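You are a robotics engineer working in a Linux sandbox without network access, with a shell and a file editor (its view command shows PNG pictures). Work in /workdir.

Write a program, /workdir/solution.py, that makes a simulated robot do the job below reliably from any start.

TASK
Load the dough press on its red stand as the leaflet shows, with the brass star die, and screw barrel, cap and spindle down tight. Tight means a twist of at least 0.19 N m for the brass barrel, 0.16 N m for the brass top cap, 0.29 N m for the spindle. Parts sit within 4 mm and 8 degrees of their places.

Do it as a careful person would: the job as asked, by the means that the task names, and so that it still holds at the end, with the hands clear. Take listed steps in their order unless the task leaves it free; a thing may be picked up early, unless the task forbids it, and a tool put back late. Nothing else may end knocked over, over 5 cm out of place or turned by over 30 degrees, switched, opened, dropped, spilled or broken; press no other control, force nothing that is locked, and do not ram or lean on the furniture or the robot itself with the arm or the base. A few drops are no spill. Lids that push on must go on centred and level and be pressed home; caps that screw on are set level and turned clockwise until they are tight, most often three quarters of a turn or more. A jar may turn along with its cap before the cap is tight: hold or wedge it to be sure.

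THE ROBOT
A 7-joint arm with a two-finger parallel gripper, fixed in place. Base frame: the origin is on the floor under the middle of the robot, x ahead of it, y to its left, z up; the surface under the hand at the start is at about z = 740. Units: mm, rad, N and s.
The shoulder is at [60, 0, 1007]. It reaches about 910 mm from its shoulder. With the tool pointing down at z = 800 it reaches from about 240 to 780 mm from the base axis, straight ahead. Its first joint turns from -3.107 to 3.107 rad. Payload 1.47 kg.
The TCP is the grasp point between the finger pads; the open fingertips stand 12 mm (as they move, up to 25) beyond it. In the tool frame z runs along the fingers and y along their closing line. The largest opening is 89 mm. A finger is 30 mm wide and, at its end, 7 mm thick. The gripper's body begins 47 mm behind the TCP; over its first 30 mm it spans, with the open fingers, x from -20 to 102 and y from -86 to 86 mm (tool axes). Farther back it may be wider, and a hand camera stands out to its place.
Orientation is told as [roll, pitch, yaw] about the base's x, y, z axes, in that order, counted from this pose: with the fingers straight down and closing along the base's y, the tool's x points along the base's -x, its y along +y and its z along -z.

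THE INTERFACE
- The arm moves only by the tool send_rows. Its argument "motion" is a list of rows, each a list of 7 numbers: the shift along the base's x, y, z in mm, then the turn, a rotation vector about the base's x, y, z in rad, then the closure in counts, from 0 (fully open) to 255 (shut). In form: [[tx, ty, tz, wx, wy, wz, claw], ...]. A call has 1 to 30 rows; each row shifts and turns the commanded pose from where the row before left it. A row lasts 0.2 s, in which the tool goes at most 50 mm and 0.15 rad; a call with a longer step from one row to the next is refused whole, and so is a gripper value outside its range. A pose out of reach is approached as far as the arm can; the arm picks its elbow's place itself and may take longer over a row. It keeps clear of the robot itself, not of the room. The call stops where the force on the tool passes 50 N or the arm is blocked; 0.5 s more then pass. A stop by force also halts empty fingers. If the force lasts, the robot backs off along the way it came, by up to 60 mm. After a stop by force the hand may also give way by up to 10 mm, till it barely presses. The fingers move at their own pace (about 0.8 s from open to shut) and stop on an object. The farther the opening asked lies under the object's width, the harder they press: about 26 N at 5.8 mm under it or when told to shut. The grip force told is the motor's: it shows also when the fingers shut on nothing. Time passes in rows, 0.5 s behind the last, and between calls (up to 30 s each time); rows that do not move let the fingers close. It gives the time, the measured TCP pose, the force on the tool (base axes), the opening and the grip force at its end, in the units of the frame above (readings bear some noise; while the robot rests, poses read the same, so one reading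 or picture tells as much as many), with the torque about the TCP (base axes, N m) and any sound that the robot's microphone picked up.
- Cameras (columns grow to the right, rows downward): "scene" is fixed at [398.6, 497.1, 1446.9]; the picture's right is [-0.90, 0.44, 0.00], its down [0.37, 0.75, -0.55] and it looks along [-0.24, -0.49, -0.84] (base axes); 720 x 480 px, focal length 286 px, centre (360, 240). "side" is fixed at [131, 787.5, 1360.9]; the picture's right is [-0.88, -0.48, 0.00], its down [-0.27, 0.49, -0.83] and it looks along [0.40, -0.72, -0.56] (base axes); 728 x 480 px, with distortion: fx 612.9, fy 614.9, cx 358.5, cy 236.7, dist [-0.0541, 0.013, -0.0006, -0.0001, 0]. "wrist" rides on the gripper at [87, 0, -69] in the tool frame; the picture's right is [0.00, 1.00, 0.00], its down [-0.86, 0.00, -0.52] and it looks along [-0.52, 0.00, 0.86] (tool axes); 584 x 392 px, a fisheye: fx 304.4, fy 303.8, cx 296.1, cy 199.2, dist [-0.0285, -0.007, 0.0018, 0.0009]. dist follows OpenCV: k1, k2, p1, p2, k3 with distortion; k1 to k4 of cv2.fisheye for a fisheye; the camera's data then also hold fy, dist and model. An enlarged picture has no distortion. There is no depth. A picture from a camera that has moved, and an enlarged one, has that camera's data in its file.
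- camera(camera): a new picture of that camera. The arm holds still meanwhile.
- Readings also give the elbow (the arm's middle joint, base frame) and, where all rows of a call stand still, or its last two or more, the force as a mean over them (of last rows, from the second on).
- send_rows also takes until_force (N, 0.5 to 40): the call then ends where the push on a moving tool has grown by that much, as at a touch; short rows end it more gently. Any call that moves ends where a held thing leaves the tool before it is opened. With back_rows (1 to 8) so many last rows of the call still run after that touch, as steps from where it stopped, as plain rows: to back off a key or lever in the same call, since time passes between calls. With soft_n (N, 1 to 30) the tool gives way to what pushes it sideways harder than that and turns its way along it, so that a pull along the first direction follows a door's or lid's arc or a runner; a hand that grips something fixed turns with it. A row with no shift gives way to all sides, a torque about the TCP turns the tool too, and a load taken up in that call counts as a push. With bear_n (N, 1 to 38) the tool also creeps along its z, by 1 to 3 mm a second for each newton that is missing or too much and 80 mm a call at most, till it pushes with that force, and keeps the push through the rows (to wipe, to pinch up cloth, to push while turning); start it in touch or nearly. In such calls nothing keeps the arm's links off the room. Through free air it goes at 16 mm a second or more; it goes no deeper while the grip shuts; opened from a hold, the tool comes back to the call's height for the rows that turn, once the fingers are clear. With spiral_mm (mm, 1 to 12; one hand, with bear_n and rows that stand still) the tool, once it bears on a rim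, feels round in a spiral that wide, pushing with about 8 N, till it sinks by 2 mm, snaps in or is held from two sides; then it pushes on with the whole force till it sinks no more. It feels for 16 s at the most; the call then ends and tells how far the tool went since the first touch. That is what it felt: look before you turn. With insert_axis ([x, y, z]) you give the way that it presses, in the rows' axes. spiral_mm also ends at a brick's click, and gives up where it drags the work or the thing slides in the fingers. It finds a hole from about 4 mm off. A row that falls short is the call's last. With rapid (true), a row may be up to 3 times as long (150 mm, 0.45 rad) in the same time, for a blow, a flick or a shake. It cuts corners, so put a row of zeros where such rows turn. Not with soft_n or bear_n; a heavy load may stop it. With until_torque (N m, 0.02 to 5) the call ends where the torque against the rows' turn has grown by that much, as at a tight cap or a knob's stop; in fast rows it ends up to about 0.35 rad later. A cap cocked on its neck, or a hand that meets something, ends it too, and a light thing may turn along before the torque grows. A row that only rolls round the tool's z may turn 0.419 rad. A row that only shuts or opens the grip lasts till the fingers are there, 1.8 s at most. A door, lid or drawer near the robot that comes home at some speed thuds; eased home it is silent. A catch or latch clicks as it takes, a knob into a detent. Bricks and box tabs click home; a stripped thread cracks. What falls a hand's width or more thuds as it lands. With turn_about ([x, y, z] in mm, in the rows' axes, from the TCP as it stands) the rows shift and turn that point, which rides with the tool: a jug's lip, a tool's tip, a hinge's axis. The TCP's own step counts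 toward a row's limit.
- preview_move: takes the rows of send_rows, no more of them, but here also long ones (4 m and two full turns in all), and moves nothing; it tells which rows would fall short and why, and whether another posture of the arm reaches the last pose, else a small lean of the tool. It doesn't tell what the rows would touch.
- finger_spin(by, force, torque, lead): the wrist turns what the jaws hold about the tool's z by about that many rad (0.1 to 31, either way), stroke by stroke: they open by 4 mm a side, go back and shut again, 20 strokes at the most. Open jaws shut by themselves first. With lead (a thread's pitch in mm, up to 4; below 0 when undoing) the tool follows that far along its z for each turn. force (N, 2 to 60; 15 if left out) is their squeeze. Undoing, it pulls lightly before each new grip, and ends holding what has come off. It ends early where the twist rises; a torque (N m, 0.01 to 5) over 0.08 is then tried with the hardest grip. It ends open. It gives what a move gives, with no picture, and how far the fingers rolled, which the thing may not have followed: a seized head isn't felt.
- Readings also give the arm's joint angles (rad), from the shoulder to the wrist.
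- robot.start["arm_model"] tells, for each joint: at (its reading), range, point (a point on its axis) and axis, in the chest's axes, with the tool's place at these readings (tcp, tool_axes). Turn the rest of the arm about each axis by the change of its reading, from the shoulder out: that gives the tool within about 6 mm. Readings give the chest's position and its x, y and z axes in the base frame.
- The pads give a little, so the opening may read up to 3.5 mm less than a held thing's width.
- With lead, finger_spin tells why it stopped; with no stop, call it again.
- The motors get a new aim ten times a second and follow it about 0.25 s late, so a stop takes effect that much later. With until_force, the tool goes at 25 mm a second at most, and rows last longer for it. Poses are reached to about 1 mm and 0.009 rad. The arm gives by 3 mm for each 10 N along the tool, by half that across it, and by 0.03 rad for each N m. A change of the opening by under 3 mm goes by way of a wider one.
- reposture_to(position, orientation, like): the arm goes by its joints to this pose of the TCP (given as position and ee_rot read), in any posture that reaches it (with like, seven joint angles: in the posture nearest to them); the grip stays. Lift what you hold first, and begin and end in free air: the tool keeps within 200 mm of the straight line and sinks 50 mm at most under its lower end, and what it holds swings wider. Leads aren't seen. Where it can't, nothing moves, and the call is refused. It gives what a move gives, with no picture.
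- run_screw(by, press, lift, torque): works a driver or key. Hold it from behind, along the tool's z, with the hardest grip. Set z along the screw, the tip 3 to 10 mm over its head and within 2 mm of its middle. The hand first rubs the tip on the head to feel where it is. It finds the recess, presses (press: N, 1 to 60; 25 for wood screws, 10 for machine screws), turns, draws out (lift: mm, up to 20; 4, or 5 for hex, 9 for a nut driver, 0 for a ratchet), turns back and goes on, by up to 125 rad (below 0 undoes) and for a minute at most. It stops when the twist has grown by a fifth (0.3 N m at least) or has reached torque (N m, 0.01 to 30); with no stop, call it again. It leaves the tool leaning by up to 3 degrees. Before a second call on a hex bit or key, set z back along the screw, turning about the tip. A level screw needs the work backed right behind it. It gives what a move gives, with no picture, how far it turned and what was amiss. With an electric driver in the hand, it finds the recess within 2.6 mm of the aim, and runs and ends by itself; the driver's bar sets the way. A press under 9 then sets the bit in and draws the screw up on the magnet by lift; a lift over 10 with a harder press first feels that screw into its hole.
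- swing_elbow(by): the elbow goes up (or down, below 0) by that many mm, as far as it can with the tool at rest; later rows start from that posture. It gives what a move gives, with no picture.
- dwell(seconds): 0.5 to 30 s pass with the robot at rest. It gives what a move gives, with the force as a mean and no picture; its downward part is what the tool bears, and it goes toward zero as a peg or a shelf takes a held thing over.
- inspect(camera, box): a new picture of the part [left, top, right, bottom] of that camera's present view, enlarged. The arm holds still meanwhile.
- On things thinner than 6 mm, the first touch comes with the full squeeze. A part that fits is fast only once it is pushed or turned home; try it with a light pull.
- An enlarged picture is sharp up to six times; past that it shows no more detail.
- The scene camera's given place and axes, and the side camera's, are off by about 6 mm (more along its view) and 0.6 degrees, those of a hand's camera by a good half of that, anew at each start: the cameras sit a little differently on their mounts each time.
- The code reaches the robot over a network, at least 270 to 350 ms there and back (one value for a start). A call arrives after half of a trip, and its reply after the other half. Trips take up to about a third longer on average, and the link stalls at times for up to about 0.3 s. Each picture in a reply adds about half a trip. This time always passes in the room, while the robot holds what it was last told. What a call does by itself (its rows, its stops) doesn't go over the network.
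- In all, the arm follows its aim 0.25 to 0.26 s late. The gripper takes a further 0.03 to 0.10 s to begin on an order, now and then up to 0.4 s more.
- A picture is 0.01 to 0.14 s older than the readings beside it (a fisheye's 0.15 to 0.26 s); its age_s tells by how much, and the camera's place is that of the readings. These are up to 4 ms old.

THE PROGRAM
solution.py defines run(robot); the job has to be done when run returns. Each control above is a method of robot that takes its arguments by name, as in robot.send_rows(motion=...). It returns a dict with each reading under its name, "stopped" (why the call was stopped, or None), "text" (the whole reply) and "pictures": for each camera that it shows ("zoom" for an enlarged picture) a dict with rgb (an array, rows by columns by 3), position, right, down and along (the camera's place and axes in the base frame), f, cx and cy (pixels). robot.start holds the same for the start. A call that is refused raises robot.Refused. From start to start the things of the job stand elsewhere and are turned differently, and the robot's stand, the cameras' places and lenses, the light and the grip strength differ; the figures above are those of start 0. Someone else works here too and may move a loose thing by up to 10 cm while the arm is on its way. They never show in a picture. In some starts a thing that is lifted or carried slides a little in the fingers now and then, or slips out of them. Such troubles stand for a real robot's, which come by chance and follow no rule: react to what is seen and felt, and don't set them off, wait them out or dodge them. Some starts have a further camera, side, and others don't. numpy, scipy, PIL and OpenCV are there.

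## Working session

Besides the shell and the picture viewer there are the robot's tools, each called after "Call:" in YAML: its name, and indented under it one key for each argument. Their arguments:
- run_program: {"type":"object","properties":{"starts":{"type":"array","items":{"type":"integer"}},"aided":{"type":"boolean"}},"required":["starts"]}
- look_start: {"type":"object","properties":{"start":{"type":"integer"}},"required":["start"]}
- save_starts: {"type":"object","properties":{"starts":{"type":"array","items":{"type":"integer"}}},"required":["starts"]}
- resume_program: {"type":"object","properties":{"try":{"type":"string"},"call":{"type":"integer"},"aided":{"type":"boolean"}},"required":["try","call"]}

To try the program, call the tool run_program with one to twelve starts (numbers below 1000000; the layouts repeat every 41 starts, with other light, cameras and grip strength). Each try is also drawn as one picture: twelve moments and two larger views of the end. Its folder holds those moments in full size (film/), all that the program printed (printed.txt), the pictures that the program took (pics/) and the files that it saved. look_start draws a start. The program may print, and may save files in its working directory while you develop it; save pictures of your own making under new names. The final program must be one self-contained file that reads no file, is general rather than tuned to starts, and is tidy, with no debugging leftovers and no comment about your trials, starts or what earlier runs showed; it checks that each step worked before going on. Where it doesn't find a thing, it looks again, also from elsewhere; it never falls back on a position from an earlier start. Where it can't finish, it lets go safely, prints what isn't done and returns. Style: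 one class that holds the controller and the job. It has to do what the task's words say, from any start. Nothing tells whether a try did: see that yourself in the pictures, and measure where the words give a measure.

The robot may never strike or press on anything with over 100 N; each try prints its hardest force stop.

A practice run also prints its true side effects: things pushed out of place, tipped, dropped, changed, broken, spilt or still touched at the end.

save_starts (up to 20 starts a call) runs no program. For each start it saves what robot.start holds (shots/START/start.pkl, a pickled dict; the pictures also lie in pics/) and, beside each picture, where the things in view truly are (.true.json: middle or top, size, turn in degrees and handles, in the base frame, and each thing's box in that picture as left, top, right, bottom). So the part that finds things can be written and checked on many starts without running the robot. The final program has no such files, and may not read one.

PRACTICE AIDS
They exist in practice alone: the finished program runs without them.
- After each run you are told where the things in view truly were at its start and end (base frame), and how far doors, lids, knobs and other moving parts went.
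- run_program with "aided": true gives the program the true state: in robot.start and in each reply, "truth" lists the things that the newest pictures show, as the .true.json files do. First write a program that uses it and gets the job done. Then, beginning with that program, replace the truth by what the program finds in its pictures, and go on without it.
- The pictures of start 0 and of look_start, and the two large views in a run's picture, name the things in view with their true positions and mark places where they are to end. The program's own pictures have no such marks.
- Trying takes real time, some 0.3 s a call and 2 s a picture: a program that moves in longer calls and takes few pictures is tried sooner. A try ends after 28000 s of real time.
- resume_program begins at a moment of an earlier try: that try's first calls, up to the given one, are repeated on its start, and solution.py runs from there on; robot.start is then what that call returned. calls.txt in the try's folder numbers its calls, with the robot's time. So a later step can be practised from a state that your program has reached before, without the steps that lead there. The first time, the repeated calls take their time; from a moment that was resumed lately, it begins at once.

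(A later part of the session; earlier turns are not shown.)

```bash
cd /workdir && cat src/a_geom* src/b_shapes* src/c_view*
```

```text
"""Loads the dough press: die, barrel, dough, piston, cap and spindle, in the leaflet's order.

Parts are found by colour in the hand camera's pictures and then measured by fitting their
outlines to the edges in close views. Units are mm, rad, N and N m, in the base frame.
"""
from dataclasses import dataclass, replace
from functools import cache
from heapq import heappop, heappush
from itertools import count

import cv2
import numpy as np
from scipy import ndimage
from scipy.optimize import least_squares
from scipy.spatial.transform import Rotation

UP = np.array([0.0, 0.0, 1.0])
TOOL_DOWN = np.diag([-1.0, 1.0, -1.0])
TABLE = 740.0


# ---------------------------------------------------------------- geometry

def norm(v):
    return float(np.linalg.norm(v))


def unit(v):
    v = np.asarray(v, float)
    return v / np.maximum(np.linalg.norm(v, axis=-1, keepdims=True), 1e-9)


def wrap(angle):
    return (angle + np.pi) % (2 * np.pi) - np.pi


def turn(vector):
    return Rotation.from_rotvec(vector).as_matrix()


def turn_vector(matrix):
    return Rotation.from_matrix(matrix).as_rotvec()


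def heading(angle):
    return np.array([np.cos(angle), np.sin(angle), 0.0])


def angle_between(a, b):
    return float(np.arctan2(norm(np.cross(a, b)), np.dot(a, b)))


def swing(a, b):
    """The shortest turn that takes direction a to direction b, as a rotation vector."""
    axis = np.cross(a, b)
    if norm(axis) < 1e-9:
        axis = np.cross(a, [0.6, 0.8, 0.0])
    return unit(axis) * angle_between(a, b)


def ground_grid(centre, half, cell):
    steps = np.arange(-half, half + 1e-6, cell)
    return np.dstack([*np.meshgrid(centre[0] + steps, centre[1] + steps, indexing="ij"), np.zeros((len(steps),) * 2)])


def tool_axes(yaw, back=UP):
    """The tool's axes at this yaw, with its back leaning towards the given direction."""
    return turn(swing(UP, unit(back))) @ turn(UP * yaw) @ TOOL_DOWN


def yaw_and_lean(axes):
    lean = swing(UP, -axes[:, 2])
    level = turn(-lean) @ axes @ TOOL_DOWN
    return float(np.arctan2(level[1, 0], level[0, 0])), lean


@dataclass
class Pose:
    """A place and a set of axes. A part's place is the middle of its foot, its z its own axis."""
    p: np.ndarray
    R: np.ndarray

    @property
    def axis(self):
        return self.R[:, 2]

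    @property
    def tilt(self):
        return angle_between(self.axis, UP)

    def at(self, local):
        return self.p + np.asarray(local, float) @ self.R.T

    def along(self, height):
        return self.p + self.axis * height

    def local(self, points):
        return (np.asarray(points, float) - self.p) @ self.R

    def shifted(self, shift):
        return Pose(self.p + shift, self.R)

    def turned(self, vector, about):
        rotation = turn(vector)
        return Pose(about + rotation @ (self.p - about), rotation @ self.R)

    def inverse(self):
        return Pose(-self.p @ self.R, self.R.T)

    def __matmul__(self, other):
        return Pose(self.at(other.p), self.R @ other.R)


def upright(place):
    return Pose(np.array(place, float), np.eye(3))


# ---------------------------------------------------------------- the parts' shapes

class Turned:
    """A body of revolution: its section, the circles that show as edges and its plain walls.

    A circle that is listed several times counts that much more in a fit.
    """
    CELL = 0.25

    def __init__(self, section, rings, walls, place=None):
        self.rings, self.walls = rings, walls
        self.place = place or upright([0, 0, 0])
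        self.section = np.array(section, float)
        self.low = self.section[:, 1].min() - 1
        size = (self.section.max(0) - [0, self.low]) / self.CELL + 8
        solid = np.zeros((int(size[1]), int(size[0])), np.uint8)
        cv2.fillPoly(solid, [np.round((self.section - [0, self.low]) / self.CELL).astype(np.int32)], 1)
        self.solid = cv2.erode(solid, np.ones((5, 5), np.uint8)) > 0

    def holds(self, points):
        q = self.place.local(points)
        row = np.clip((q[..., 2] - self.low) / self.CELL, 0, self.solid.shape[0] - 1).astype(int)
        col = np.clip(np.hypot(q[..., 0], q[..., 1]) / self.CELL, 0, self.solid.shape[1] - 1).astype(int)
        return self.solid[row, col]

    def edges(self, eye, spacing):
        """Points on the rings and on the walls' outlines as seen from eye, and their tangents."""
        eye = self.place.local(eye)
        points, tangents = [], []
        for radius, height in self.rings:
            a = np.linspace(0, 2 * np.pi, max(int(2 * np.pi * radius / spacing), 8), endpoint=False)
            points.append(np.c_[radius * np.cos(a), radius * np.sin(a), np.full(len(a), height)])
            tangents.append(np.c_[-np.sin(a), np.cos(a), np.zeros(len(a))])
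        away = np.hypot(eye[0], eye[1])
        for radius, low, high in self.walls:
            if away > 2 * radius:
                seen = (high - low) * away / norm(eye)
                heights = np.linspace(low, high, int(seen / spacing) + 3)[1:-1]
                for side in (-1, 1):
                    foot = radius * heading(np.arctan2(eye[1], eye[0]) + side * np.arccos(radius / away))
                    points.append(foot + np.outer(heights, UP))
                    tangents.append(np.tile(UP, (len(heights), 1)))
        return self.place.at(np.vstack(points)), np.vstack(tangents) @ self.place.R.T

    def skin(self, spacing):
        """Points all over the surface."""
        points = []
        for a, b in zip(self.section, np.roll(self.section, -1, 0)):
            for radius, height in np.linspace(a, b, int(norm(b - a) / spacing) + 1, endpoint=False):
                if radius > 0:
                    angles = np.linspace(0, 2 * np.pi, int(2 * np.pi * radius / spacing) + 4, endpoint=False)
                    points += [radius * heading(angle) + UP * height for angle in angles]
        return self.place.at(points)


class Shape:
    """A part, made of bodies of revolution. The last one has the colour, and its middle is the mark.

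    stable are the tilts at which the part lies still on a plain table, askew those on an edge.
    """
    SIGHT = np.r_[np.arange(1.0, 12.0), np.arange(12.0, 100.0, 2.5)]

    def __init__(self, name, *bodies, colour="gold", stable=(), askew=()):
        self.name, self.bodies, self.colour, self.stable, self.askew = name, bodies, colour, stable, askew
        self.skin = np.vstack([body.skin(4.0) for body in bodies])
        self.height = self.skin[:, 2].max()
        self.radius = np.hypot(self.skin[:, 0], self.skin[:, 1]).max()
        self.middle = UP * self.height / 2
        self.reach = np.linalg.norm(self.skin - self.middle, axis=1).max()
        self.coloured = bodies[-1].skin(4.0)
        self.mark = (self.coloured.min(0) + self.coloured.max(0)) / 2

    def resting(self, place, floor, axes):
        """The pose with these axes that has its mark over place and its lowest point on floor."""
        foot = place - axes @ self.mark
        return Pose(np.r_[foot[:2], floor - (self.skin @ axes[2]).min()], axes)

    def resting_poses(self, place, floor):
        """The ways it may lie at this place: upright, askew on an edge, or fallen over."""
        poses = []
        for tilt in self.stable + self.askew:
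            ways = int(np.ceil(2 * np.pi * np.sin(tilt) * self.reach / 7 + 1e-6)) if len(self.bodies) == 1 else 32
            for angle in np.arange(ways) * 2 * np.pi / ways:
                poses.append(self.resting(place, floor, turn(UP * angle) @ turn([0, tilt, 0])))
        return poses

    def outline(self, pose, eye, spacing):
        """The edge points that the part itself doesn't hide from eye, in its own frame."""
        eye = pose.local(eye)
        points, tangents = map(np.vstack, zip(*(body.edges(eye, spacing) for body in self.bodies)))
        sight = points[:, None] + unit(eye - points)[:, None] * self.SIGHT[:, None]
        seen = ~np.any([body.holds(sight).any(1) for body in self.bodies], axis=0)
        return points[seen], tangents[seen]


class Spindle(Shape):
    @staticmethod
    def in_post(pose):
        return pose.tilt < 0.3 and pose.p[2] < TABLE + 25

    def outline(self, pose, eye, spacing):
        points, tangents = super().outline(pose, eye, spacing)
        seen = points[:, 2] > (42 if self.in_post(pose) else -1)
        return points[seen], tangents[seen]


NECK = Shape("neck", Turned(
    [(19, -8), (25.2, -8), (25.2, 11.3), (24.55, 12), (19.9, 12), (19, 11.1)],
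    rings=[(24.55, 12), (19.9, 12)], walls=[]))
DIE = Shape("brass star die", Turned(
    [(0, 0), (18, 0), (18, 4), (23.5, 4), (23.5, 11.4), (22.9, 12), (0, 12)],
    rings=[(23.2, 12), (23.6, 4.3), (18, 0)], walls=[(23.5, 4, 12)]),
    stable=(0, 1.57, np.pi), askew=(0.22, 0.45))
BARREL = Shape("brass barrel", Turned(
    [(25.7, 0), (29.3, 0), (29.3, 21), (25, 25), (25, 94), (22, 94), (22, 18), (25.7, 18)],
    rings=[(24.2, 94), (21.8, 94), (25.3, 82.3), (25.3, 25.2), (29.5, 0.5)], walls=[(25, 26, 92), (29.6, 0, 20)]),
    stable=(0, 1.63, np.pi), askew=(0.12, 0.25))
DOUGH = Shape("dough roll", Turned(
    [(0, 0), (15.5, 0), (19, 4), (19, 44), (15.5, 48), (0, 48)],
    rings=[(15.4, 48), (18.7, 43.8), (18.8, 4), (15.4, 0)], walls=[(18.9, 4, 44)]),
    colour="yellow", stable=(0, 1.57), askew=(0.25,))
PISTON = Shape("white piston", Turned(
    [(0, 0), (20.5, 0), (20.5, 12), (8, 12), (8, 26), (0, 26)],
    rings=[(20.1, 12), (20.1, 0.5), (7.7, 25.7)], walls=[(20.4, 0, 12), (8, 12, 26)]),
    colour="white", stable=(0, 1.57, 2.3), askew=(0.22, 0.45, np.pi))
CAP = Shape("brass top cap", Turned(
    [(25.6, 0), (28.8, 0), (28.8, 17), (11, 17), (11, 25), (6.3, 25), (6.3, 12), (25.6, 12)],
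    rings=[(28.2, 17), (28.9, 0.5), (11.1, 25.1), (7.3, 25.2), (11.8, 17)], walls=[(29.2, 0, 17)]),
    stable=(0, 1.57, np.pi), askew=(0.17, 0.34, 2.72))
POST = Turned([(0, 0), (18, 0), (18, 40), (0, 40)], rings=[], walls=[])
SPINDLE = Spindle("spindle", Turned(
    [(0, 0), (4.8, 0), (5.8, 1.5), (5.8, 74), (9, 74), (9, 92), (0, 92)],
    rings=[(8.5, 91.5), (9.1, 74.1)] + 4 * [(5.6, 1)], walls=[(5.85, 3, 73)]), Turned(
    [(0, -32), (7, -32), (8, -31), (8, 31), (7, 32), (0, 32)],
    rings=[(7.1, -31.5), (7.1, 31.5)], walls=[(7.9, -31, -9), (7.9, 9, 31)],
    place=Pose(UP * 83, turn([np.pi / 2, 0, 0]))),
    colour="dark", stable=(1.53,), askew=(0,))


# ---------------------------------------------------------------- pictures

MOUNT_SPREAD = np.array([4.0, 4.0, 4.0, 0.007, 0.007, 0.007])


class Lens:
    """A camera's place and optics. mount is the hand camera's measured offset, kept up to date."""

    def __init__(self, picture, mount=None):
        self.given = Pose(np.array(picture["position"], float),
                          np.array([picture[key] for key in ("right", "down", "along")], float).T)
        self.mount = np.zeros(6) if mount is None else mount
        self.focal = np.array([picture["f"], picture.get("fy", picture["f"])], float)
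        self.centre = np.array([picture["cx"], picture["cy"]], float)
        self.model, self.dist = picture.get("model"), picture.get("dist")
        self.size = np.array(picture["rgb"].shape[1::-1])

    @property
    def pose(self):
        return self.given @ Pose(self.mount[:3], turn(self.mount[3:]))

    def pixel(self, local):
        x, y, z = np.moveaxis(local, -1, 0)
        k = self.dist
        if self.model == "fisheye":
            off = np.hypot(x, y) + 1e-9
            t = np.arctan2(off, z)
            scale = t * (1 + k[0] * t ** 2 + k[1] * t ** 4 + k[2] * t ** 6 + k[3] * t ** 8) / off
            scale = np.where(t < 1.3, scale, 1e3 / off)
        else:
            scale = 1 / np.maximum(z, 1e-3)
            if self.model:
                r2 = np.minimum((x * x + y * y) * scale ** 2, 2.0)
                scale = scale * (1 + k[0] * r2 + k[1] * r2 ** 2)
        return self.centre + self.focal * np.stack([x * scale, y * scale], -1)

    def project(self, points):
        return self.pixel(self.pose.local(points))

    def shows(self, pixels, margin=2):
        return np.all((pixels >= margin) & (pixels <= self.size - 1 - margin), axis=-1)

    def scale(self, point):
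        """Pixels to the mm at this point."""
        probe = point + unit(np.cross(point - self.given.p, self.given.R[:, 1]))
        return norm(self.project(probe) - self.project(point))


def sample(image, pixels):
    """The image at these pixels, which come as rows by columns by 2."""
    pixels = np.clip(pixels, -9, 9999).astype(np.float32)
    return cv2.remap(image, pixels[..., 0], pixels[..., 1], cv2.INTER_LINEAR, borderMode=cv2.BORDER_REPLICATE)


class View(Lens):
    """A picture, with its edges worked out so that a change of colour counts more than a shadow."""
    BINS = 8

    def __init__(self, picture, mount=None, blur=1.2):
        super().__init__(picture, mount)
        self.rgb = cv2.GaussianBlur(picture["rgb"].astype(np.float32), (0, 0), blur)
        red, green, blue = np.moveaxis(np.log(self.rgb + 20), -1, 0)
        self.light, self.hue = (red + green + blue) / 3, np.dstack([red - green, green - blue])
        self.tone = np.dstack([self.light, (red + green) / 2 - blue, 1.5 * (red - green)])
        self.maps = {}

    def edge_maps(self, step, slack=2):
        """For each direction, how surely an edge runs that way nearby, in every step-th pixel."""
        if step not in self.maps:
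            tone = self.tone if step == 1 else cv2.GaussianBlur(self.tone, (0, 0), 0.4 * step)[::step, ::step]
            gx, gy = (cv2.Sobel(tone, cv2.CV_32F, *order) / 8 for order in ((1, 0), (0, 1)))
            xx, xy, yy = (gx * gx).sum(2), (gx * gy).sum(2), (gy * gy).sum(2)
            strength = np.sqrt(np.hypot(xx - yy, 2 * xy))
            direction = np.arctan2(2 * xy, xx - yy) / 2
            rows, cols = np.indices(strength.shape)
            here, across = np.dstack([cols, rows]), np.dstack([np.cos(direction), np.sin(direction)])
            crest = (strength >= sample(strength, here + across)) & (strength >= sample(strength, here - across))
            sure = np.clip((strength - 0.01) / 0.04, 0, 1) * crest
            maps = []
            for k in range(self.BINS):
                own = (sure * np.clip(1.6 - np.abs(wrap(2 * direction - 2 * np.pi * k / self.BINS)) / 0.7, 0, 1))
                own = own.astype(np.float32)
                spread = own.copy()
                for grown in range(1, slack + 1):
                    kernel = cv2.getStructuringElement(cv2.MORPH_ELLIPSE, (2 * grown + 1,) * 2)
                    spread = np.maximum(spread, cv2.dilate(own, kernel) * (1 - 0.5 * (grown / (slack + 0.5)) ** 2))
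                maps.append(spread)
            self.maps[step] = np.array(maps)
        return self.maps[step]

    def outline(self, shape, pose, spacing, hidden=None):
        """The shape's edge points in this view: in its own frame, in pixels, and their normals."""
        points, tangents = shape.outline(pose, self.pose.p, spacing)
        keep = self.shows(self.project(pose.at(points)))
        if hidden:
            keep &= ~hidden(pose.at(points), self.pose.p)
        points, tangents = points[keep], tangents[keep]
        pixels = self.project(pose.at(points))
        run = unit(self.project(pose.at(points + 0.2 * tangents)) - pixels)
        return points, pixels, np.c_[run[:, 1], -run[:, 0]]

    def nearest_edges(self, pixels, normals, reach):
        """How far along each normal the likeliest edge lies, and how sure that edge is."""
        steps = np.arange(-np.ceil(reach) - 1, np.ceil(reach) + 1.1, 0.5)
        line = pixels[:, None] + normals[:, None] * steps[:, None]
        beside = 1.5 * normals[:, None, ::-1] * [1, -1]
        before, on, after = (sample(self.tone, line + side * beside) for side in (-1, 0, 1))
        slope = np.linalg.norm(np.gradient(before + on + after, axis=1), axis=2) * 2 / 3
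        drift = np.linalg.norm(after - before, axis=2) / 3
        inner = slope[:, 1:-1]
        crest = (inner >= slope[:, :-2]) & (inner > slope[:, 2:]) & (inner > 1.8 * drift[:, 1:-1])
        merit = crest * inner / (inner + 0.04) * np.exp(-(steps[1:-1] / reach) ** 2)
        rows, best = np.arange(len(pixels)), merit.argmax(1) + 1
        left, top, right = (slope[rows, best + k] for k in (-1, 0, 1))
        offset = steps[best] + 0.25 * np.clip((right - left) / np.maximum(2 * top - left - right, 1e-9), -1, 1)
        sure = np.clip((top - 0.006) / 0.014, 0, 1) * crest[rows, best - 1]
        return offset, sure


@dataclass
class Fit:
    """A measured pose, with the share of its outline that the pictures bear out, and that outline's length."""
    pose: Pose
    support: float = 0.0
    length: float = 0.0

    @property
    def merit(self):
        return (self.support - 0.25) * np.sqrt(self.length)


def fit_outline(shape, pose, views, reaches=(3, 2, 1.2, 0.8, 0.5), level=False, hidden=None, ties=(), mount=None):
    """Moves the pose till the shape's outline lies on the edges in all views.

    With level, the shape's axis stays as it is. Ties (height on the axis, place, direction, play) keep a
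    point of the shape near a place in one direction. With mount, the hand camera's offset is fitted too.
    """
    spread = np.r_[[30.0] * 3, [1e-5 if level else 0.5] * 2, 0.5, MOUNT_SPREAD]
    unknowns = 6 if mount is None else 12
    for reach in reaches:
        rows, misses, weights, limits, agreed, lengths = [], [], [], [], [], []
        centre = pose.at(shape.middle)
        for view in views:
            scale = view.scale(centre)
            points, pixels, normals = view.outline(shape, pose, 1.5, hidden)
            if len(points) < 8:
                return Fit(pose)
            offset, sure = view.nearest_edges(pixels, normals, max(reach * scale, 2.0))
            camera, world = view.pose, pose.at(points)
            local = camera.local(world)
            pull = np.stack([((view.pixel(local + d) - pixels) * normals).sum(1) for d in np.eye(3) * 0.05], 1) * 20
            push = pull @ camera.R.T
            rows.append(np.c_[push, np.cross(world - centre, push), -pull, -np.cross(local, pull)][:, :unknowns])
            misses.append(offset)
            weights.append(sure)
            limits.append(np.full(len(offset), max(0.4 * reach * scale, 0.7)))
            agreed.append(np.mean(sure * (np.abs(offset) < max(0.5 * scale, 1.4))))
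            lengths.append(1.5 * len(points))
        for height, place, direction, play in ties:
            rows.append(np.r_[direction, np.cross(pose.along(height) - centre, direction)][None] / play)
            misses.append([(place - pose.along(height)) @ direction / play])
            weights.append([25.0])
            limits.append([4.0])
        jacobian, miss, weight, limit = np.vstack(rows), *map(np.concatenate, (misses, weights, limits))
        prior = np.zeros(unknowns) if mount is None else np.r_[np.zeros(6), -mount]
        stiffness = np.diag(25 / spread[:unknowns] ** 2)
        change = np.zeros(unknowns)
        for _ in range(4):
            trust = weight / (1 + ((miss - jacobian @ change) / limit) ** 2)
            weighted = jacobian.T * trust
            change = np.linalg.solve(weighted @ jacobian + stiffness, weighted @ miss + stiffness @ prior)
        rotation = turn(change[3:6])
        pose = Pose(centre + change[:3] + rotation @ (pose.p - centre), rotation @ pose.R)
        if mount is not None:
            mount += change[6:]
    return Fit(pose, float(np.mean(sorted(agreed)[len(views) // 3:])), float(np.mean(lengths)))


def search_outline(shape, guesses, views, span, rises=(0,), keep=3, hidden=None):
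    """Slides each guessed pose sideways by up to span and up by rises; gives the best matching poses."""
    shifts = np.vstack([ground_grid([0, 0], span, 1) + UP * rise for rise in rises])
    centre = np.mean([guess.at(shape.middle) for guess in guesses], axis=0)
    scores = np.zeros((len(guesses), *shifts.shape[:2]), np.float32)
    for view in views:
        scale = view.scale(centre)
        step = max(1, int(round(0.8 * scale)))
        slides = (view.project(centre + shifts) - view.project(centre)) / step
        half = int(np.abs(slides).max()) + 1
        maps = np.pad(view.edge_maps(step), ((0, 0), (2 * half,) * 2, (2 * half,) * 2))
        for score, guess in zip(scores, guesses):
            _, pixels, normals = view.outline(shape, guess, 3.5, hidden)
            bins = np.round(np.arctan2(normals[:, 1], normals[:, 0]) * view.BINS / np.pi).astype(int) % view.BINS
            corners = np.round(np.clip(pixels, -1e4, 1e4) / step).astype(int) + half
            votes = np.zeros((2 * half + 1,) * 2, np.float32)
            for (col, row), k in zip(corners, bins):
                patch = maps[k, max(row, 0):row + 2 * half + 1, max(col, 0):col + 2 * half + 1]
                if patch.shape == votes.shape:
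                    votes += patch
            score += (sample(votes, slides + half) - 0.2 * len(bins)) / np.sqrt(len(bins) + 1)
    scores = scores.reshape(len(guesses), -1)
    return [guesses[k].shifted(shifts.reshape(-1, 3)[scores[k].argmax()]) for k in np.argsort(-scores.max(1))[:keep]]
```

```bash
cd /workdir && cat src/d_find* src/e_hand*
```

```text
# ---------------------------------------------------------------- finding things in wide pictures

PLATE_TOP = TABLE + 62
PLATE = np.array([36.0, 60.0])
SLIGHT_TILT = 0.05


def on_plane(view, image, grid, height, outside=0.0):
    """The image laid out on the level plane at this height."""
    pixels = view.project(grid + UP * height)
    return np.where(view.shows(pixels), sample(image, pixels), outside).astype(np.float32)


def peaks(score, grid, apart, least):
    """The places where the score has a summit, the highest first, as (score, place)."""
    size = 2 * int(apart / (grid[1, 0, 0] - grid[0, 0, 0])) + 1
    rows, cols = np.nonzero((score >= ndimage.maximum_filter(score, size)) & (score > least))
    found = []
    for k in np.argsort(-score[rows, cols]):
        place = grid[rows[k], cols[k]]
        if all(norm(place - other) > apart for _, other in found):
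            found.append((float(score[rows[k], cols[k]]), place))
    return found


def ramp(values, start, end):
    return np.clip((values - start) / (end - start), 0, 1).astype(np.float32)


def redness(view):
    return ramp(view.hue[..., 0] - 0.8 * np.maximum(view.hue[..., 1], 0), 0.15, 0.35)


def wood_hue(views):
    return np.median(np.vstack([view.hue[::8, ::8].reshape(-1, 2) for view in views]), axis=0)


def colour_map(view, colour, wood):
    """How far each pixel has this colour. Hues count from the table's, which takes out the colour cast."""
    red, yellow = np.moveaxis(view.hue - wood, -1, 0)
    light = view.light - np.median(view.light[::8, ::8])
    if colour == "gold":
        return ramp(yellow - 0.5 * red, 0.15, 0.3) * ramp(yellow, 0.1, 0.25)
    if colour == "yellow":
        return ramp(yellow - 1.5 * red, 0.45, 0.6) * ramp(yellow, 0.42, 0.55)
    if colour == "white":
        return ramp(np.hypot(red + 0.18, (yellow + 0.24) * 0.7), 0.14, 0.08) * ramp(light, -0.8, -0.5)
    return ramp(0.8 * red - yellow, 0.06, 0.11) * ramp(np.abs(red - 0.04), 0.19, 0.12) * ramp(light, -0.05, -0.25)


def neck_scores(view, grid):
    """For each place, how much it looks like a ring on a red plate."""
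    cell = grid[1, 0, 0] - grid[0, 0, 0]
    off = np.linalg.norm(ground_grid([0, 0], cell * (40 // cell), cell), axis=2)

    def mean(image, where):
        return cv2.filter2D(image, -1, (where / where.sum()).astype(np.float32))

    red = redness(view)
    plate, top = on_plane(view, red, grid, PLATE_TOP), on_plane(view, red, grid, PLATE_TOP + NECK.height, 1.0)
    return mean(plate, np.abs(off - 35) < 4) * (1 - mean(top, np.abs(off - 22.3) < 2.6)) * (0.6 + 0.4 * mean(top, off < 14))


def plate_scores(view, place, yaws):
    """For each yaw, how well the red patch round this place matches the stand's top plate."""
    local = ground_grid([0, 0], 78, 2)
    red = on_plane(view, redness(view), local + place * [1, 1, 0], PLATE_TOP)
    scores = []
    for yaw in yaws:
        beyond = (np.abs(local @ turn(UP * yaw))[..., :2] - PLATE).max(2)
        inside = (beyond < -2) & (np.linalg.norm(local, axis=2) > 31)
        scores.append(red[inside].mean() - 0.6 * red[(beyond > 3) & (beyond < 14)].mean())
    return np.array(scores)


def stand_candidates(views):
    """Where the stand may be, the likeliest first, as (score, place of the neck's foot)."""
    grid = ground_grid([200, 0], 780, 3)
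    found = []
    for view in views:
        for score, place in peaks(neck_scores(view, grid), grid, 50, 0.15)[:6]:
            found.append((score * plate_scores(view, place, np.arange(24) * np.pi / 24).max(), place + UP * PLATE_TOP))
    merged = []
    for _, place in sorted(found, key=lambda entry: -entry[0]):
        if all(norm(place - other) > 40 for _, other in merged):
            merged.append((sum(score for score, other in found if norm(place - other) < 40), place))
    return sorted(merged, key=lambda entry: -entry[0])


def locate_neck(place, views, mount):
    """Fits the neck's place and the hand camera's offset together, from each view's own sighting."""
    sightings = []
    for view in views:
        guesses = [upright(place + unit(place - view.pose.p) * farther) for farther in range(-18, 19, 3)]
        fits = [fit_outline(NECK, guess, [view], (1.5, 1, 0.6, 0.5), level=True)
                for guess in search_outline(NECK, guesses, [view], 18, keep=4)]
        fit = max(fits, key=lambda fit: fit.support)
        sightings.append((view.pose.local(fit.pose.along(NECK.height)), fit.support ** 4))

    def misses(values):
        mount[:] = values[3:]
        seen = []
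        for view, (sighted, weight) in zip(views, sightings):
            top = view.pose.local(values[:3] + UP * NECK.height)
            seen += [*(weight * np.cross(unit(top), sighted) / 0.2), weight * (norm(top) - norm(sighted)) / 3]
        return np.r_[seen, (values[2] - PLATE_TOP) / 3, mount / MOUNT_SPREAD]

    values = least_squares(misses, np.r_[place, mount], x_scale=np.r_[1, 1, 1, MOUNT_SPREAD], loss="soft_l1").x
    mount[:] = values[3:]
    return fit_outline(NECK, upright(values[:3]), views, (1, 0.6, 0.5, 0.5), level=True, mount=mount)


def views_of(shape, centre, views):
    """The views that show most of a part at this place."""
    return [view for view in views if view.shows(view.project(centre), 0.3 * shape.reach * view.scale(centre))]


def identify(shape, place, views, floor, hidden=None):
    """The pose near place that best explains the views, among all ways the part may lie there."""
    guesses = search_outline(shape, shape.resting_poses(place, floor), views, 18, range(-1, 13, 2), 5, hidden)
    return max((fit_outline(shape, guess, views, hidden=hidden) for guess in guesses), key=lambda fit: fit.merit)


def fit_held(shape, thought, height, tool, view, hidden):
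    """The part's pose in the fingers. It may have slid between the pads, and pitched about their closing line.

    One picture tells its distance poorly, so a slide across the fingers is believed only where it clearly shows.
    """
    pinch, (sideways, closing, _) = thought.along(height), tool.R.T
    between = [(h, thought.along(h), closing, 0.7) for h in (0, shape.height)]
    pitched = [thought.turned(closing * pitch, pinch) for pitch in np.arange(-0.6, 0.61, 0.05)]

    def best(guesses, ties, keep):
        guesses = [thought] + search_outline(shape, guesses, [view], 4, range(-18, 4), keep, hidden)
        fits = [fit_outline(shape, guess, [view], (2, 1.2, 0.8, 0.5), hidden=hidden, ties=ties) for guess in guesses]
        return max(fits, key=lambda fit: fit.support - 0.005 * norm(fit.pose.along(height) - pinch)
                   - 0.3 * angle_between(fit.pose.axis, thought.axis))

    ties = between + [(height, pinch, sideways, 1.0)]
    fit = best(pitched, ties, 3)
    log(f'held tied {fit.support:.2f} {np.degrees(angle_between(fit.pose.axis, thought.axis)):.1f}', end=' ')  #DEV
    if fit.support < 0.88:
        slid = best([pose.shifted(sideways * by) for pose in pitched for by in range(-15, 16, 5)], between, 8)
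        log(f'slid {slid.support:.2f} {np.degrees(angle_between(slid.pose.axis, thought.axis)):.1f} {(slid.pose.along(height) - pinch) @ sideways:.1f}', end=' ')  #DEV
        if slid.support > fit.support + 0.06 and abs((slid.pose.along(height) - pinch) @ sideways) > 2:
            return slid
    if angle_between(fit.pose.axis, thought.axis) < SLIGHT_TILT:
        guess = fit.pose.turned(swing(fit.pose.axis, thought.axis), fit.pose.along(height))
        level = fit_outline(shape, guess, [view], (1.2, 0.8, 0.5), level=True, hidden=hidden, ties=ties[2:])
        log(f'level {level.support:.2f}', end=' ')  #DEV
        if level.support > fit.support - 0.04:
            return level
    return fit


def colour_share(shape, pose, views, wood, hidden=None):
    """How much of the part that can be seen has its colour, in the view with the least glare."""
    shares = [0.0]
    for view in views:
        points = pose.at(shape.mark + 0.85 * (shape.coloured - shape.mark))
        points = points[~hidden(points, view.pose.p)] if hidden else points
        if len(points):
            shares.append(float(sample(colour_map(view, shape.colour, wood), view.project(points)[None]).mean()))
    return max(shares)


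def colour_spots(shape, views, wood, grid, floor, known):
    """Places with the part's colour, the best first, leaving out what the known things explain."""
    maps = [colour_map(view, shape.colour, wood) for view in views]
    for view, image in zip(views, maps):
        for points in known:
            pixels = view.project(points)
            if view.shows(pixels).any():
                cv2.fillConvexPoly(image, cv2.convexHull(pixels.astype(np.int32)), 0)
    spread = 0.45 * np.linalg.norm(shape.coloured - shape.mark, axis=1).max() / (grid[1, 0, 0] - grid[0, 0, 0])
    spots = []
    for height in {5 * round(pose.at(shape.mark)[2] / 5 + 1) for pose in shape.resting_poses(UP, floor)}:
        layers = np.array([on_plane(view, image, grid, height, np.nan) for view, image in zip(views, maps)])
        seen, layers = np.isfinite(layers).sum(0), np.nan_to_num(layers)
        agreed = (layers.max(0) * layers.sum(0) / np.maximum(seen, 1) * (seen > 1)).astype(np.float32)
        score = cv2.GaussianBlur(agreed, (0, 0), spread) - 0.9 * cv2.GaussianBlur(agreed, (0, 0), 2.2 * spread)
        spots += [(value, place + UP * height) for value, place in peaks(score, grid, 20, 0.03)]
    places = []
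    for _, place in sorted(spots, key=lambda spot: -spot[0]):
        if all(norm((place - other)[:2]) > 18 for other in places):
            places.append(place)
    return places


def best_sighting(shape, views, wood, spots):
    """The pose that suits the part best in outline and colour, from the spots (place, floor), or None."""
    best, best_merit = None, 0.0
    for place, floor in spots:
        near = views_of(shape, place, views)
        if len(near) > 1:
            fit = identify(shape, place, near, floor)
            share = colour_share(shape, fit.pose, near, wood)
            if fit.support > 0.45 and share > 0.4 and fit.merit * share > best_merit:
                best, best_merit = fit.pose, fit.merit * share
                if fit.support * share > 0.7:
                    break
    return best


def roughness(views, grid):
    """For each place on the table, how strong an edge most views show there."""
    layers = []
    for view in views:
        flat = np.dstack([on_plane(view, channel, grid, TABLE + 5, np.nan) for channel in cv2.split(view.tone)])
        layers.append(np.sqrt(sum((slope ** 2).sum(2) for slope in np.gradient(flat, axis=(0, 1)))))
    typical = np.ma.median(np.ma.masked_invalid(layers), axis=0).filled(9.0)
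    return ramp(typical / (grid[1, 0, 0] - grid[0, 0, 0]), 0.03, 0.06)
# ---------------------------------------------------------------- the hand and the arm

FULL_OPENING = 88.7
CAMERA = Pose(np.array([87.0, 0.0, -69.0]), np.array([[0, 1, 0], [-0.8557, 0, -0.5175], [-0.5175, 0, 0.8557]]).T)
SHOULDER = np.array([60.0, 0.0, 1007.0])
UPPER_ARM, FOREARM = 297.7, 351.1


def fingertip(opening):
    """How far the fingertips stand beyond the TCP."""
    return float(np.sqrt(55 ** 2 - (opening / 2 - 9) ** 2)) - 29.6


def hand_boxes(opening):
    """One half of the hand as boxes in the tool's frame, the two of the finger first."""
    pad, tip, link = opening / 2, fingertip(opening), 60 + 0.3 * opening
    return np.array([
        [[-16, pad, tip - 8], [16, pad + 7, tip]],
        [[-16, pad, tip - 40], [16, pad + 14, tip - 8]],
        [[-16, pad, tip - 60], [16, pad + 20, tip - 38]],
        [[-16, pad, -80], [16, (pad + 20 + link) / 2, tip - 48]],
        [[-16, pad, -80], [16, link, tip - 58]],
        [[-22, 0, -70], [29, 52, -47]],
        [[-38, 0, -150], [38, 52, -66]],
        [[-57, 0, -122], [-30, 18, -78]],
        [[74, 0, -98], [111, 16, -61]],
        [[30, 0, -128], [80, 10, -80]],
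        [[-45, 0, -300], [45, 56, -150]]], float)


@cache
def hand_skin(opening):
    """Points all over the hand, closest together on the fingers."""
    points = []
    for k, (low, high) in enumerate(hand_boxes(opening)):
        counts = np.ceil((high - low) / (4 if k < 2 else 11)).astype(int)
        steps = np.indices(counts + 1).reshape(3, -1).T / counts
        points.append(low + (high - low) * steps[(steps % 1 == 0).any(1)])
    points = np.vstack(points)
    return np.vstack([points, points * [1, -1, 1]])


def in_boxes(boxes, local, margin=0.0):
    """Which points lie in one of the boxes or in its mirror image."""
    local = np.stack([local[..., 0], np.abs(local[..., 1]), local[..., 2]], -1)[..., None, :]
    return ((local > boxes[:, 0] - margin) & (local < boxes[:, 1] + margin)).all(-1).any(-1)


def azimuth(point):
    return float(np.arctan2(point[1] - SHOULDER[1], point[0] - SHOULDER[0]))


def posture(tool):
    """With the elbow up: the arm's stretch, the wrist's bend and the last joint's angle."""
    flange = tool.along(-247) - SHOULDER
    forearm = outward = unit(flange * [1, 1, 0])
    for _ in range(3):
        across = unit(forearm - tool.axis * (forearm @ tool.axis))
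        across = across if across @ outward > 0 else -across
        wrist = flange - 76 * across
        stretch = norm(wrist)
        dip = np.arccos(np.clip((stretch ** 2 + FOREARM ** 2 - UPPER_ARM ** 2) / (2 * stretch * FOREARM), -1, 1))
        forearm = turn(unit(np.cross(UP, wrist)) * (dip + 0.22)) @ unit(wrist)
    bend = np.arctan2(forearm @ across, forearm @ tool.axis)
    return stretch, float(bend), float(np.arctan2(-across @ tool.R[:, 1], across @ tool.R[:, 0]))


def reachable(tool, spare=8.0):
    stretch, bend, roll = posture(tool)
    return 135 + spare < stretch < UPPER_ARM + FOREARM - spare and bend > 0.15 and -2.75 < roll < 2.55


def rolled_axes(point, roll, lean=0.0):
    """The tool's axes over this point, with the last joint near roll and the back leaning to the robot."""
    bearing = azimuth(point)
    return tool_axes(bearing - np.pi - roll, UP * np.cos(lean) - heading(bearing) * np.sin(lean))


def sweep(start, goal, step, start_roll=None):
    """Poses from start to goal, on an arc round the shoulder and within the last joint's range."""
    ends = []
    for pose, joint in ((start, start_roll), (goal, None)):
        yaw, lean = yaw_and_lean(pose.R)
        bearing, joint = azimuth(pose.p), posture(pose)[2] if joint is None else joint
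        roll = joint + wrap(bearing - np.pi - yaw - joint)
        ends.append(np.r_[norm((pose.p - SHOULDER)[:2]), bearing, pose.p[2], roll, turn(-UP * bearing) @ lean])
    change = ends[1] - ends[0]
    length = norm([change[0], change[1] * max(ends[0][0], ends[1][0]), change[2]])
    angle = abs(change[1] - change[3]) + norm(change[4:]) + abs(change[1]) * max(norm(end[4:]) for end in ends)
    poses = []
    for radius, bearing, height, roll, *lean in np.linspace(*ends, int(max(length / step, angle / 0.14)) + 2):
        axes = turn(turn(UP * bearing) @ lean) @ tool_axes(bearing - np.pi - roll)
        poses.append(Pose(SHOULDER * [1, 1, 0] + radius * heading(bearing) + UP * height, axes))
    return poses


def viewing_pose(target, roll, distance, slant, floor, lean=0.0):
    """A tool pose with the target in the picture, slant off the tool's axis, and the hand above floor."""
    ray = np.array([-np.sin(slant), 0, np.cos(slant)])
    for lean in np.arange(lean, 1.0, 0.1):
        axes = rolled_axes(target, roll, lean)
        tool = Pose(target - axes @ (CAMERA.p + distance * ray), axes)
        rise = max(0.0, floor - tool.at(hand_skin(FULL_OPENING))[:, 2].min())
        tool = tool.shifted(axes @ ray * rise / (axes @ ray)[2])
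        if reachable(tool, 20):
            return tool
    return None
```

```bash
cd /workdir && cat src/f_plan*
```

```text
# ---------------------------------------------------------------- planning

@dataclass(frozen=True)
class Step:
    """One picture of the leaflet. Heights are those of the part's foot over the stand's plate.

    grips are (height of the pads' middle on the part, reach of the fingertips past it, width there).
    The part is set on at seat, or let go up to fall above that. Screwed with torque, it ends at home.
    """
    shape: Shape
    grips: tuple
    seat: float
    home: float
    fall: float = 0.0
    torque: float = 0.0


STEPS = (
    Step(DIE, ((8.6, 3.4, 47),), seat=8, home=8),
    Step(BARREL, ((72, 16, 50), (50, 11, 50)), seat=11.2, home=1.5, torque=0.35),
    Step(DOUGH, ((41, 7, 38), (28, 8, 38)), seat=19.5, home=19.5, fall=62),
    Step(PISTON, ((20, 6.5, 16), (7, 4.5, 41)), seat=67.5, home=67.5, fall=19),
    Step(CAP, ((9, 6, 57.6), (14.5, 3.5, 57.6)), seat=92.5, home=83.5, torque=0.32),
    Step(SPINDLE, ((83, 10, 64),), seat=105.7, home=93.5, torque=0.4))
LEAN_LIMIT = 1.1
PITCH = 3.0


class Terrain:
    """The height of what stands on the table, as a map made from points on the things."""
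    CELL, HALF = 2.0, 400

    def __init__(self, centre, heights=None):
        self.centre = centre[:2]
        self.grown = {0: np.full((2 * self.HALF + 1,) * 2, TABLE, np.float32) if heights is None else heights}

    def adding(self, *clouds):
        heights = self.grown[0].copy()
        for points in clouds:
            np.maximum.at(heights, self.cells(points), points[:, 2])
        return Terrain(self.centre, cv2.morphologyEx(heights, cv2.MORPH_CLOSE, np.ones((3, 3), np.uint8)))

    def cells(self, points):
        index = np.clip((points[..., :2] - self.centre) / self.CELL + self.HALF + 0.5, 0, 2 * self.HALF).astype(int)
        return index[..., 0], index[..., 1]

    def height(self, points, margin=0):
        """The greatest height within margin of each point."""
        if margin not in self.grown:
            size = 2 * int(margin / self.CELL) + 1
            self.grown[margin] = cv2.dilate(self.grown[0], cv2.getStructuringElement(cv2.MORPH_ELLIPSE, (size, size)))
        return self.grown[margin][self.cells(points)]

    def gap(self, points, margin=0):
        """How far the points could sink together."""
        return float((points[:, 2] - self.height(points, margin)).min())

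    def hides(self, points, eye):
        sight = points[:, None] + unit(eye - points)[:, None] * np.arange(5.0, 150.0, 3.0)[:, None]
        return (sight[..., 2] < self.height(sight) - 2).any(1)


def slab(half_x, half_y, height):
    grid = ground_grid([0, 0], max(half_x, half_y), 2).reshape(-1, 3)
    return grid[(np.abs(grid[:, 0]) <= half_x) & (np.abs(grid[:, 1]) <= half_y)] + UP * height


STAND_SKIN = np.vstack([slab(*PLATE, 0), slab(54, 60, -54), NECK.skin])


def leaflet_slope(foot):
    """The space that is left to the leaflets, which lean back behind the work, in the stand's frame."""
    x, y = np.mgrid[0:300:3.0, -700:700:3.0].reshape(2, -1)
    return np.c_[foot + x, y, np.minimum(1.43 * x, 265) + TABLE - PLATE_TOP]


def ground_under(shape, pose):
    """What the part rests on: a level patch or, if it stands askew, the slope up to the edge that tips it."""
    points = ground_grid(pose.at(shape.middle), shape.reach + 25, 2).reshape(-1, 3)
    points[:, 2] = lowest = pose.at(shape.skin)[:, 2].min()
    if pose.tilt < 0.7:
        points[:, 2] += np.clip((pose.p - points) @ pose.axis / pose.axis[2], 0, 14)
    return points[points[:, 2] >= lowest] - UP


@dataclass(eq=False)
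class Hold:
    """A way to hold a part: its pose in the tool's frame, where it is pinched, its width there and a cost."""
    shape: Shape
    held: Pose
    height: float
    width: float
    cost: float = 0.0

    @property
    def standoff(self):
        """How far the tool must draw back for its fingertips to be well clear of the part."""
        return fingertip(self.width) - self.held.at(self.shape.skin)[:, 2].min() + 14


@cache
def holds_of(step):
    """All ways to hold the part, from straight down its axis to pitched about the pads' closing line."""
    holds = []
    for rank, (height, depth, width) in enumerate(step.grips):
        for pitch in np.radians([0, 10, 20, 30, 45, 60, 75, 90, 105, 120, 135, 150, 165, 180]):
            for side, offset in [(1, 0)] if pitch == 0 else [(s, o) for s in (1, -1) for o in (0, 10, -10)]:
                axes = turn([0, side * pitch, 0]) @ TOOL_DOWN
                held = Pose(UP * height - axes @ [offset, 0, fingertip(width) - depth], axes).inverse()
                if not in_boxes(hand_boxes(width + 1), held.at(step.shape.skin)).any():
                    holds.append(Hold(step.shape, held, height, width, 3 * pitch + 0.6 * rank + 0.02 * abs(offset)))
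    return holds


def lean_of(tool):
    return float(np.arccos(np.clip(-tool.axis[2], -1, 1)))


def crowding(terrain, points):
    """How near the points come to the things beside them: 0 for plenty of room, infinite for a touch."""
    for margin, cost in ((2, np.inf), (4, 2.5), (8, 1.0), (16, 0.3)):
        if terrain.gap(points, margin) < 0.4:
            return cost
    return 0.0


def plan_grasp(step, pose, terrain, risk, leads_on):
    """The best grasp (hold, tool, opening) that the arm reaches, that touches nothing else and leads on, or None.

    The queue holds each grasp first at the least that it can cost, and once checked at its full cost.
    """
    queue, order = [], count()
    for yaw in np.linspace(0, 2 * np.pi, 36 if len(step.shape.bodies) == 1 else 2, endpoint=False):
        part = pose @ Pose(np.zeros(3), turn(UP * yaw))
        for hold in holds_of(step):
            tool = part @ hold.held.inverse()
            if lean_of(tool) < LEAN_LIMIT:
                heappush(queue, (hold.cost + lean_of(tool), next(order), hold, tool, None))
    while queue:
        cost, _, hold, tool, opening = heappop(queue)
        back = tool.shifted(-tool.axis * hold.standoff)
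        if opening:
            return hold, tool, opening
        if reachable(tool) and reachable(back) and leads_on(hold):
            for opening, narrow in ((hold.width + 14, 0.0), (hold.width + 7, 0.5)):
                swept = np.vstack([tool.at(hand_skin(opening)), tool.at(hand_skin(hold.width)), back.at(hand_skin(opening))])
                more = narrow + crowding(terrain, swept) + 0.1 * abs(posture(tool)[2])
                if np.isfinite(more):
                    heappush(queue, (cost + more + risk(tool, opening), next(order), hold, tool, opening))
    return None


def free_turn(tool, about, most):
    """How far the arm can turn the tool clockwise round the upright line through about."""
    for angle in np.arange(0.0, most, 0.3):
        if not reachable(tool.turned(-UP * (angle + 0.3), about)):
            return angle
    return most


def plan_release(hold, places, terrain, fall, roll):
    """The best tool pose for letting the part go in one of these poses or up to fall above it, or None."""
    options = []
    for rank, place in places:
        tool = place @ hold.held.inverse()
        if lean_of(tool) > LEAN_LIMIT:
            continue
        hand = np.vstack([tool.at(hand_skin(hold.width)), tool.at(hand_skin(hold.width + 8))])
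        rise = max(0.0, (1.5 if fall else 0.2) - terrain.gap(hand))
        tool = tool.shifted(UP * rise)
        if rise <= fall + 2.5 and reachable(tool) and reachable(tool.shifted(UP * 50)):
            crowded = terrain.gap(hand[hand[:, 2] > hand[:, 2].min() + 35] + UP * rise, 16) < 0
            options.append((rank + crowded + 0.3 * abs(posture(tool)[2] - roll), tool))
    return min(options, key=lambda option: option[0], default=(0, None))[1]
```

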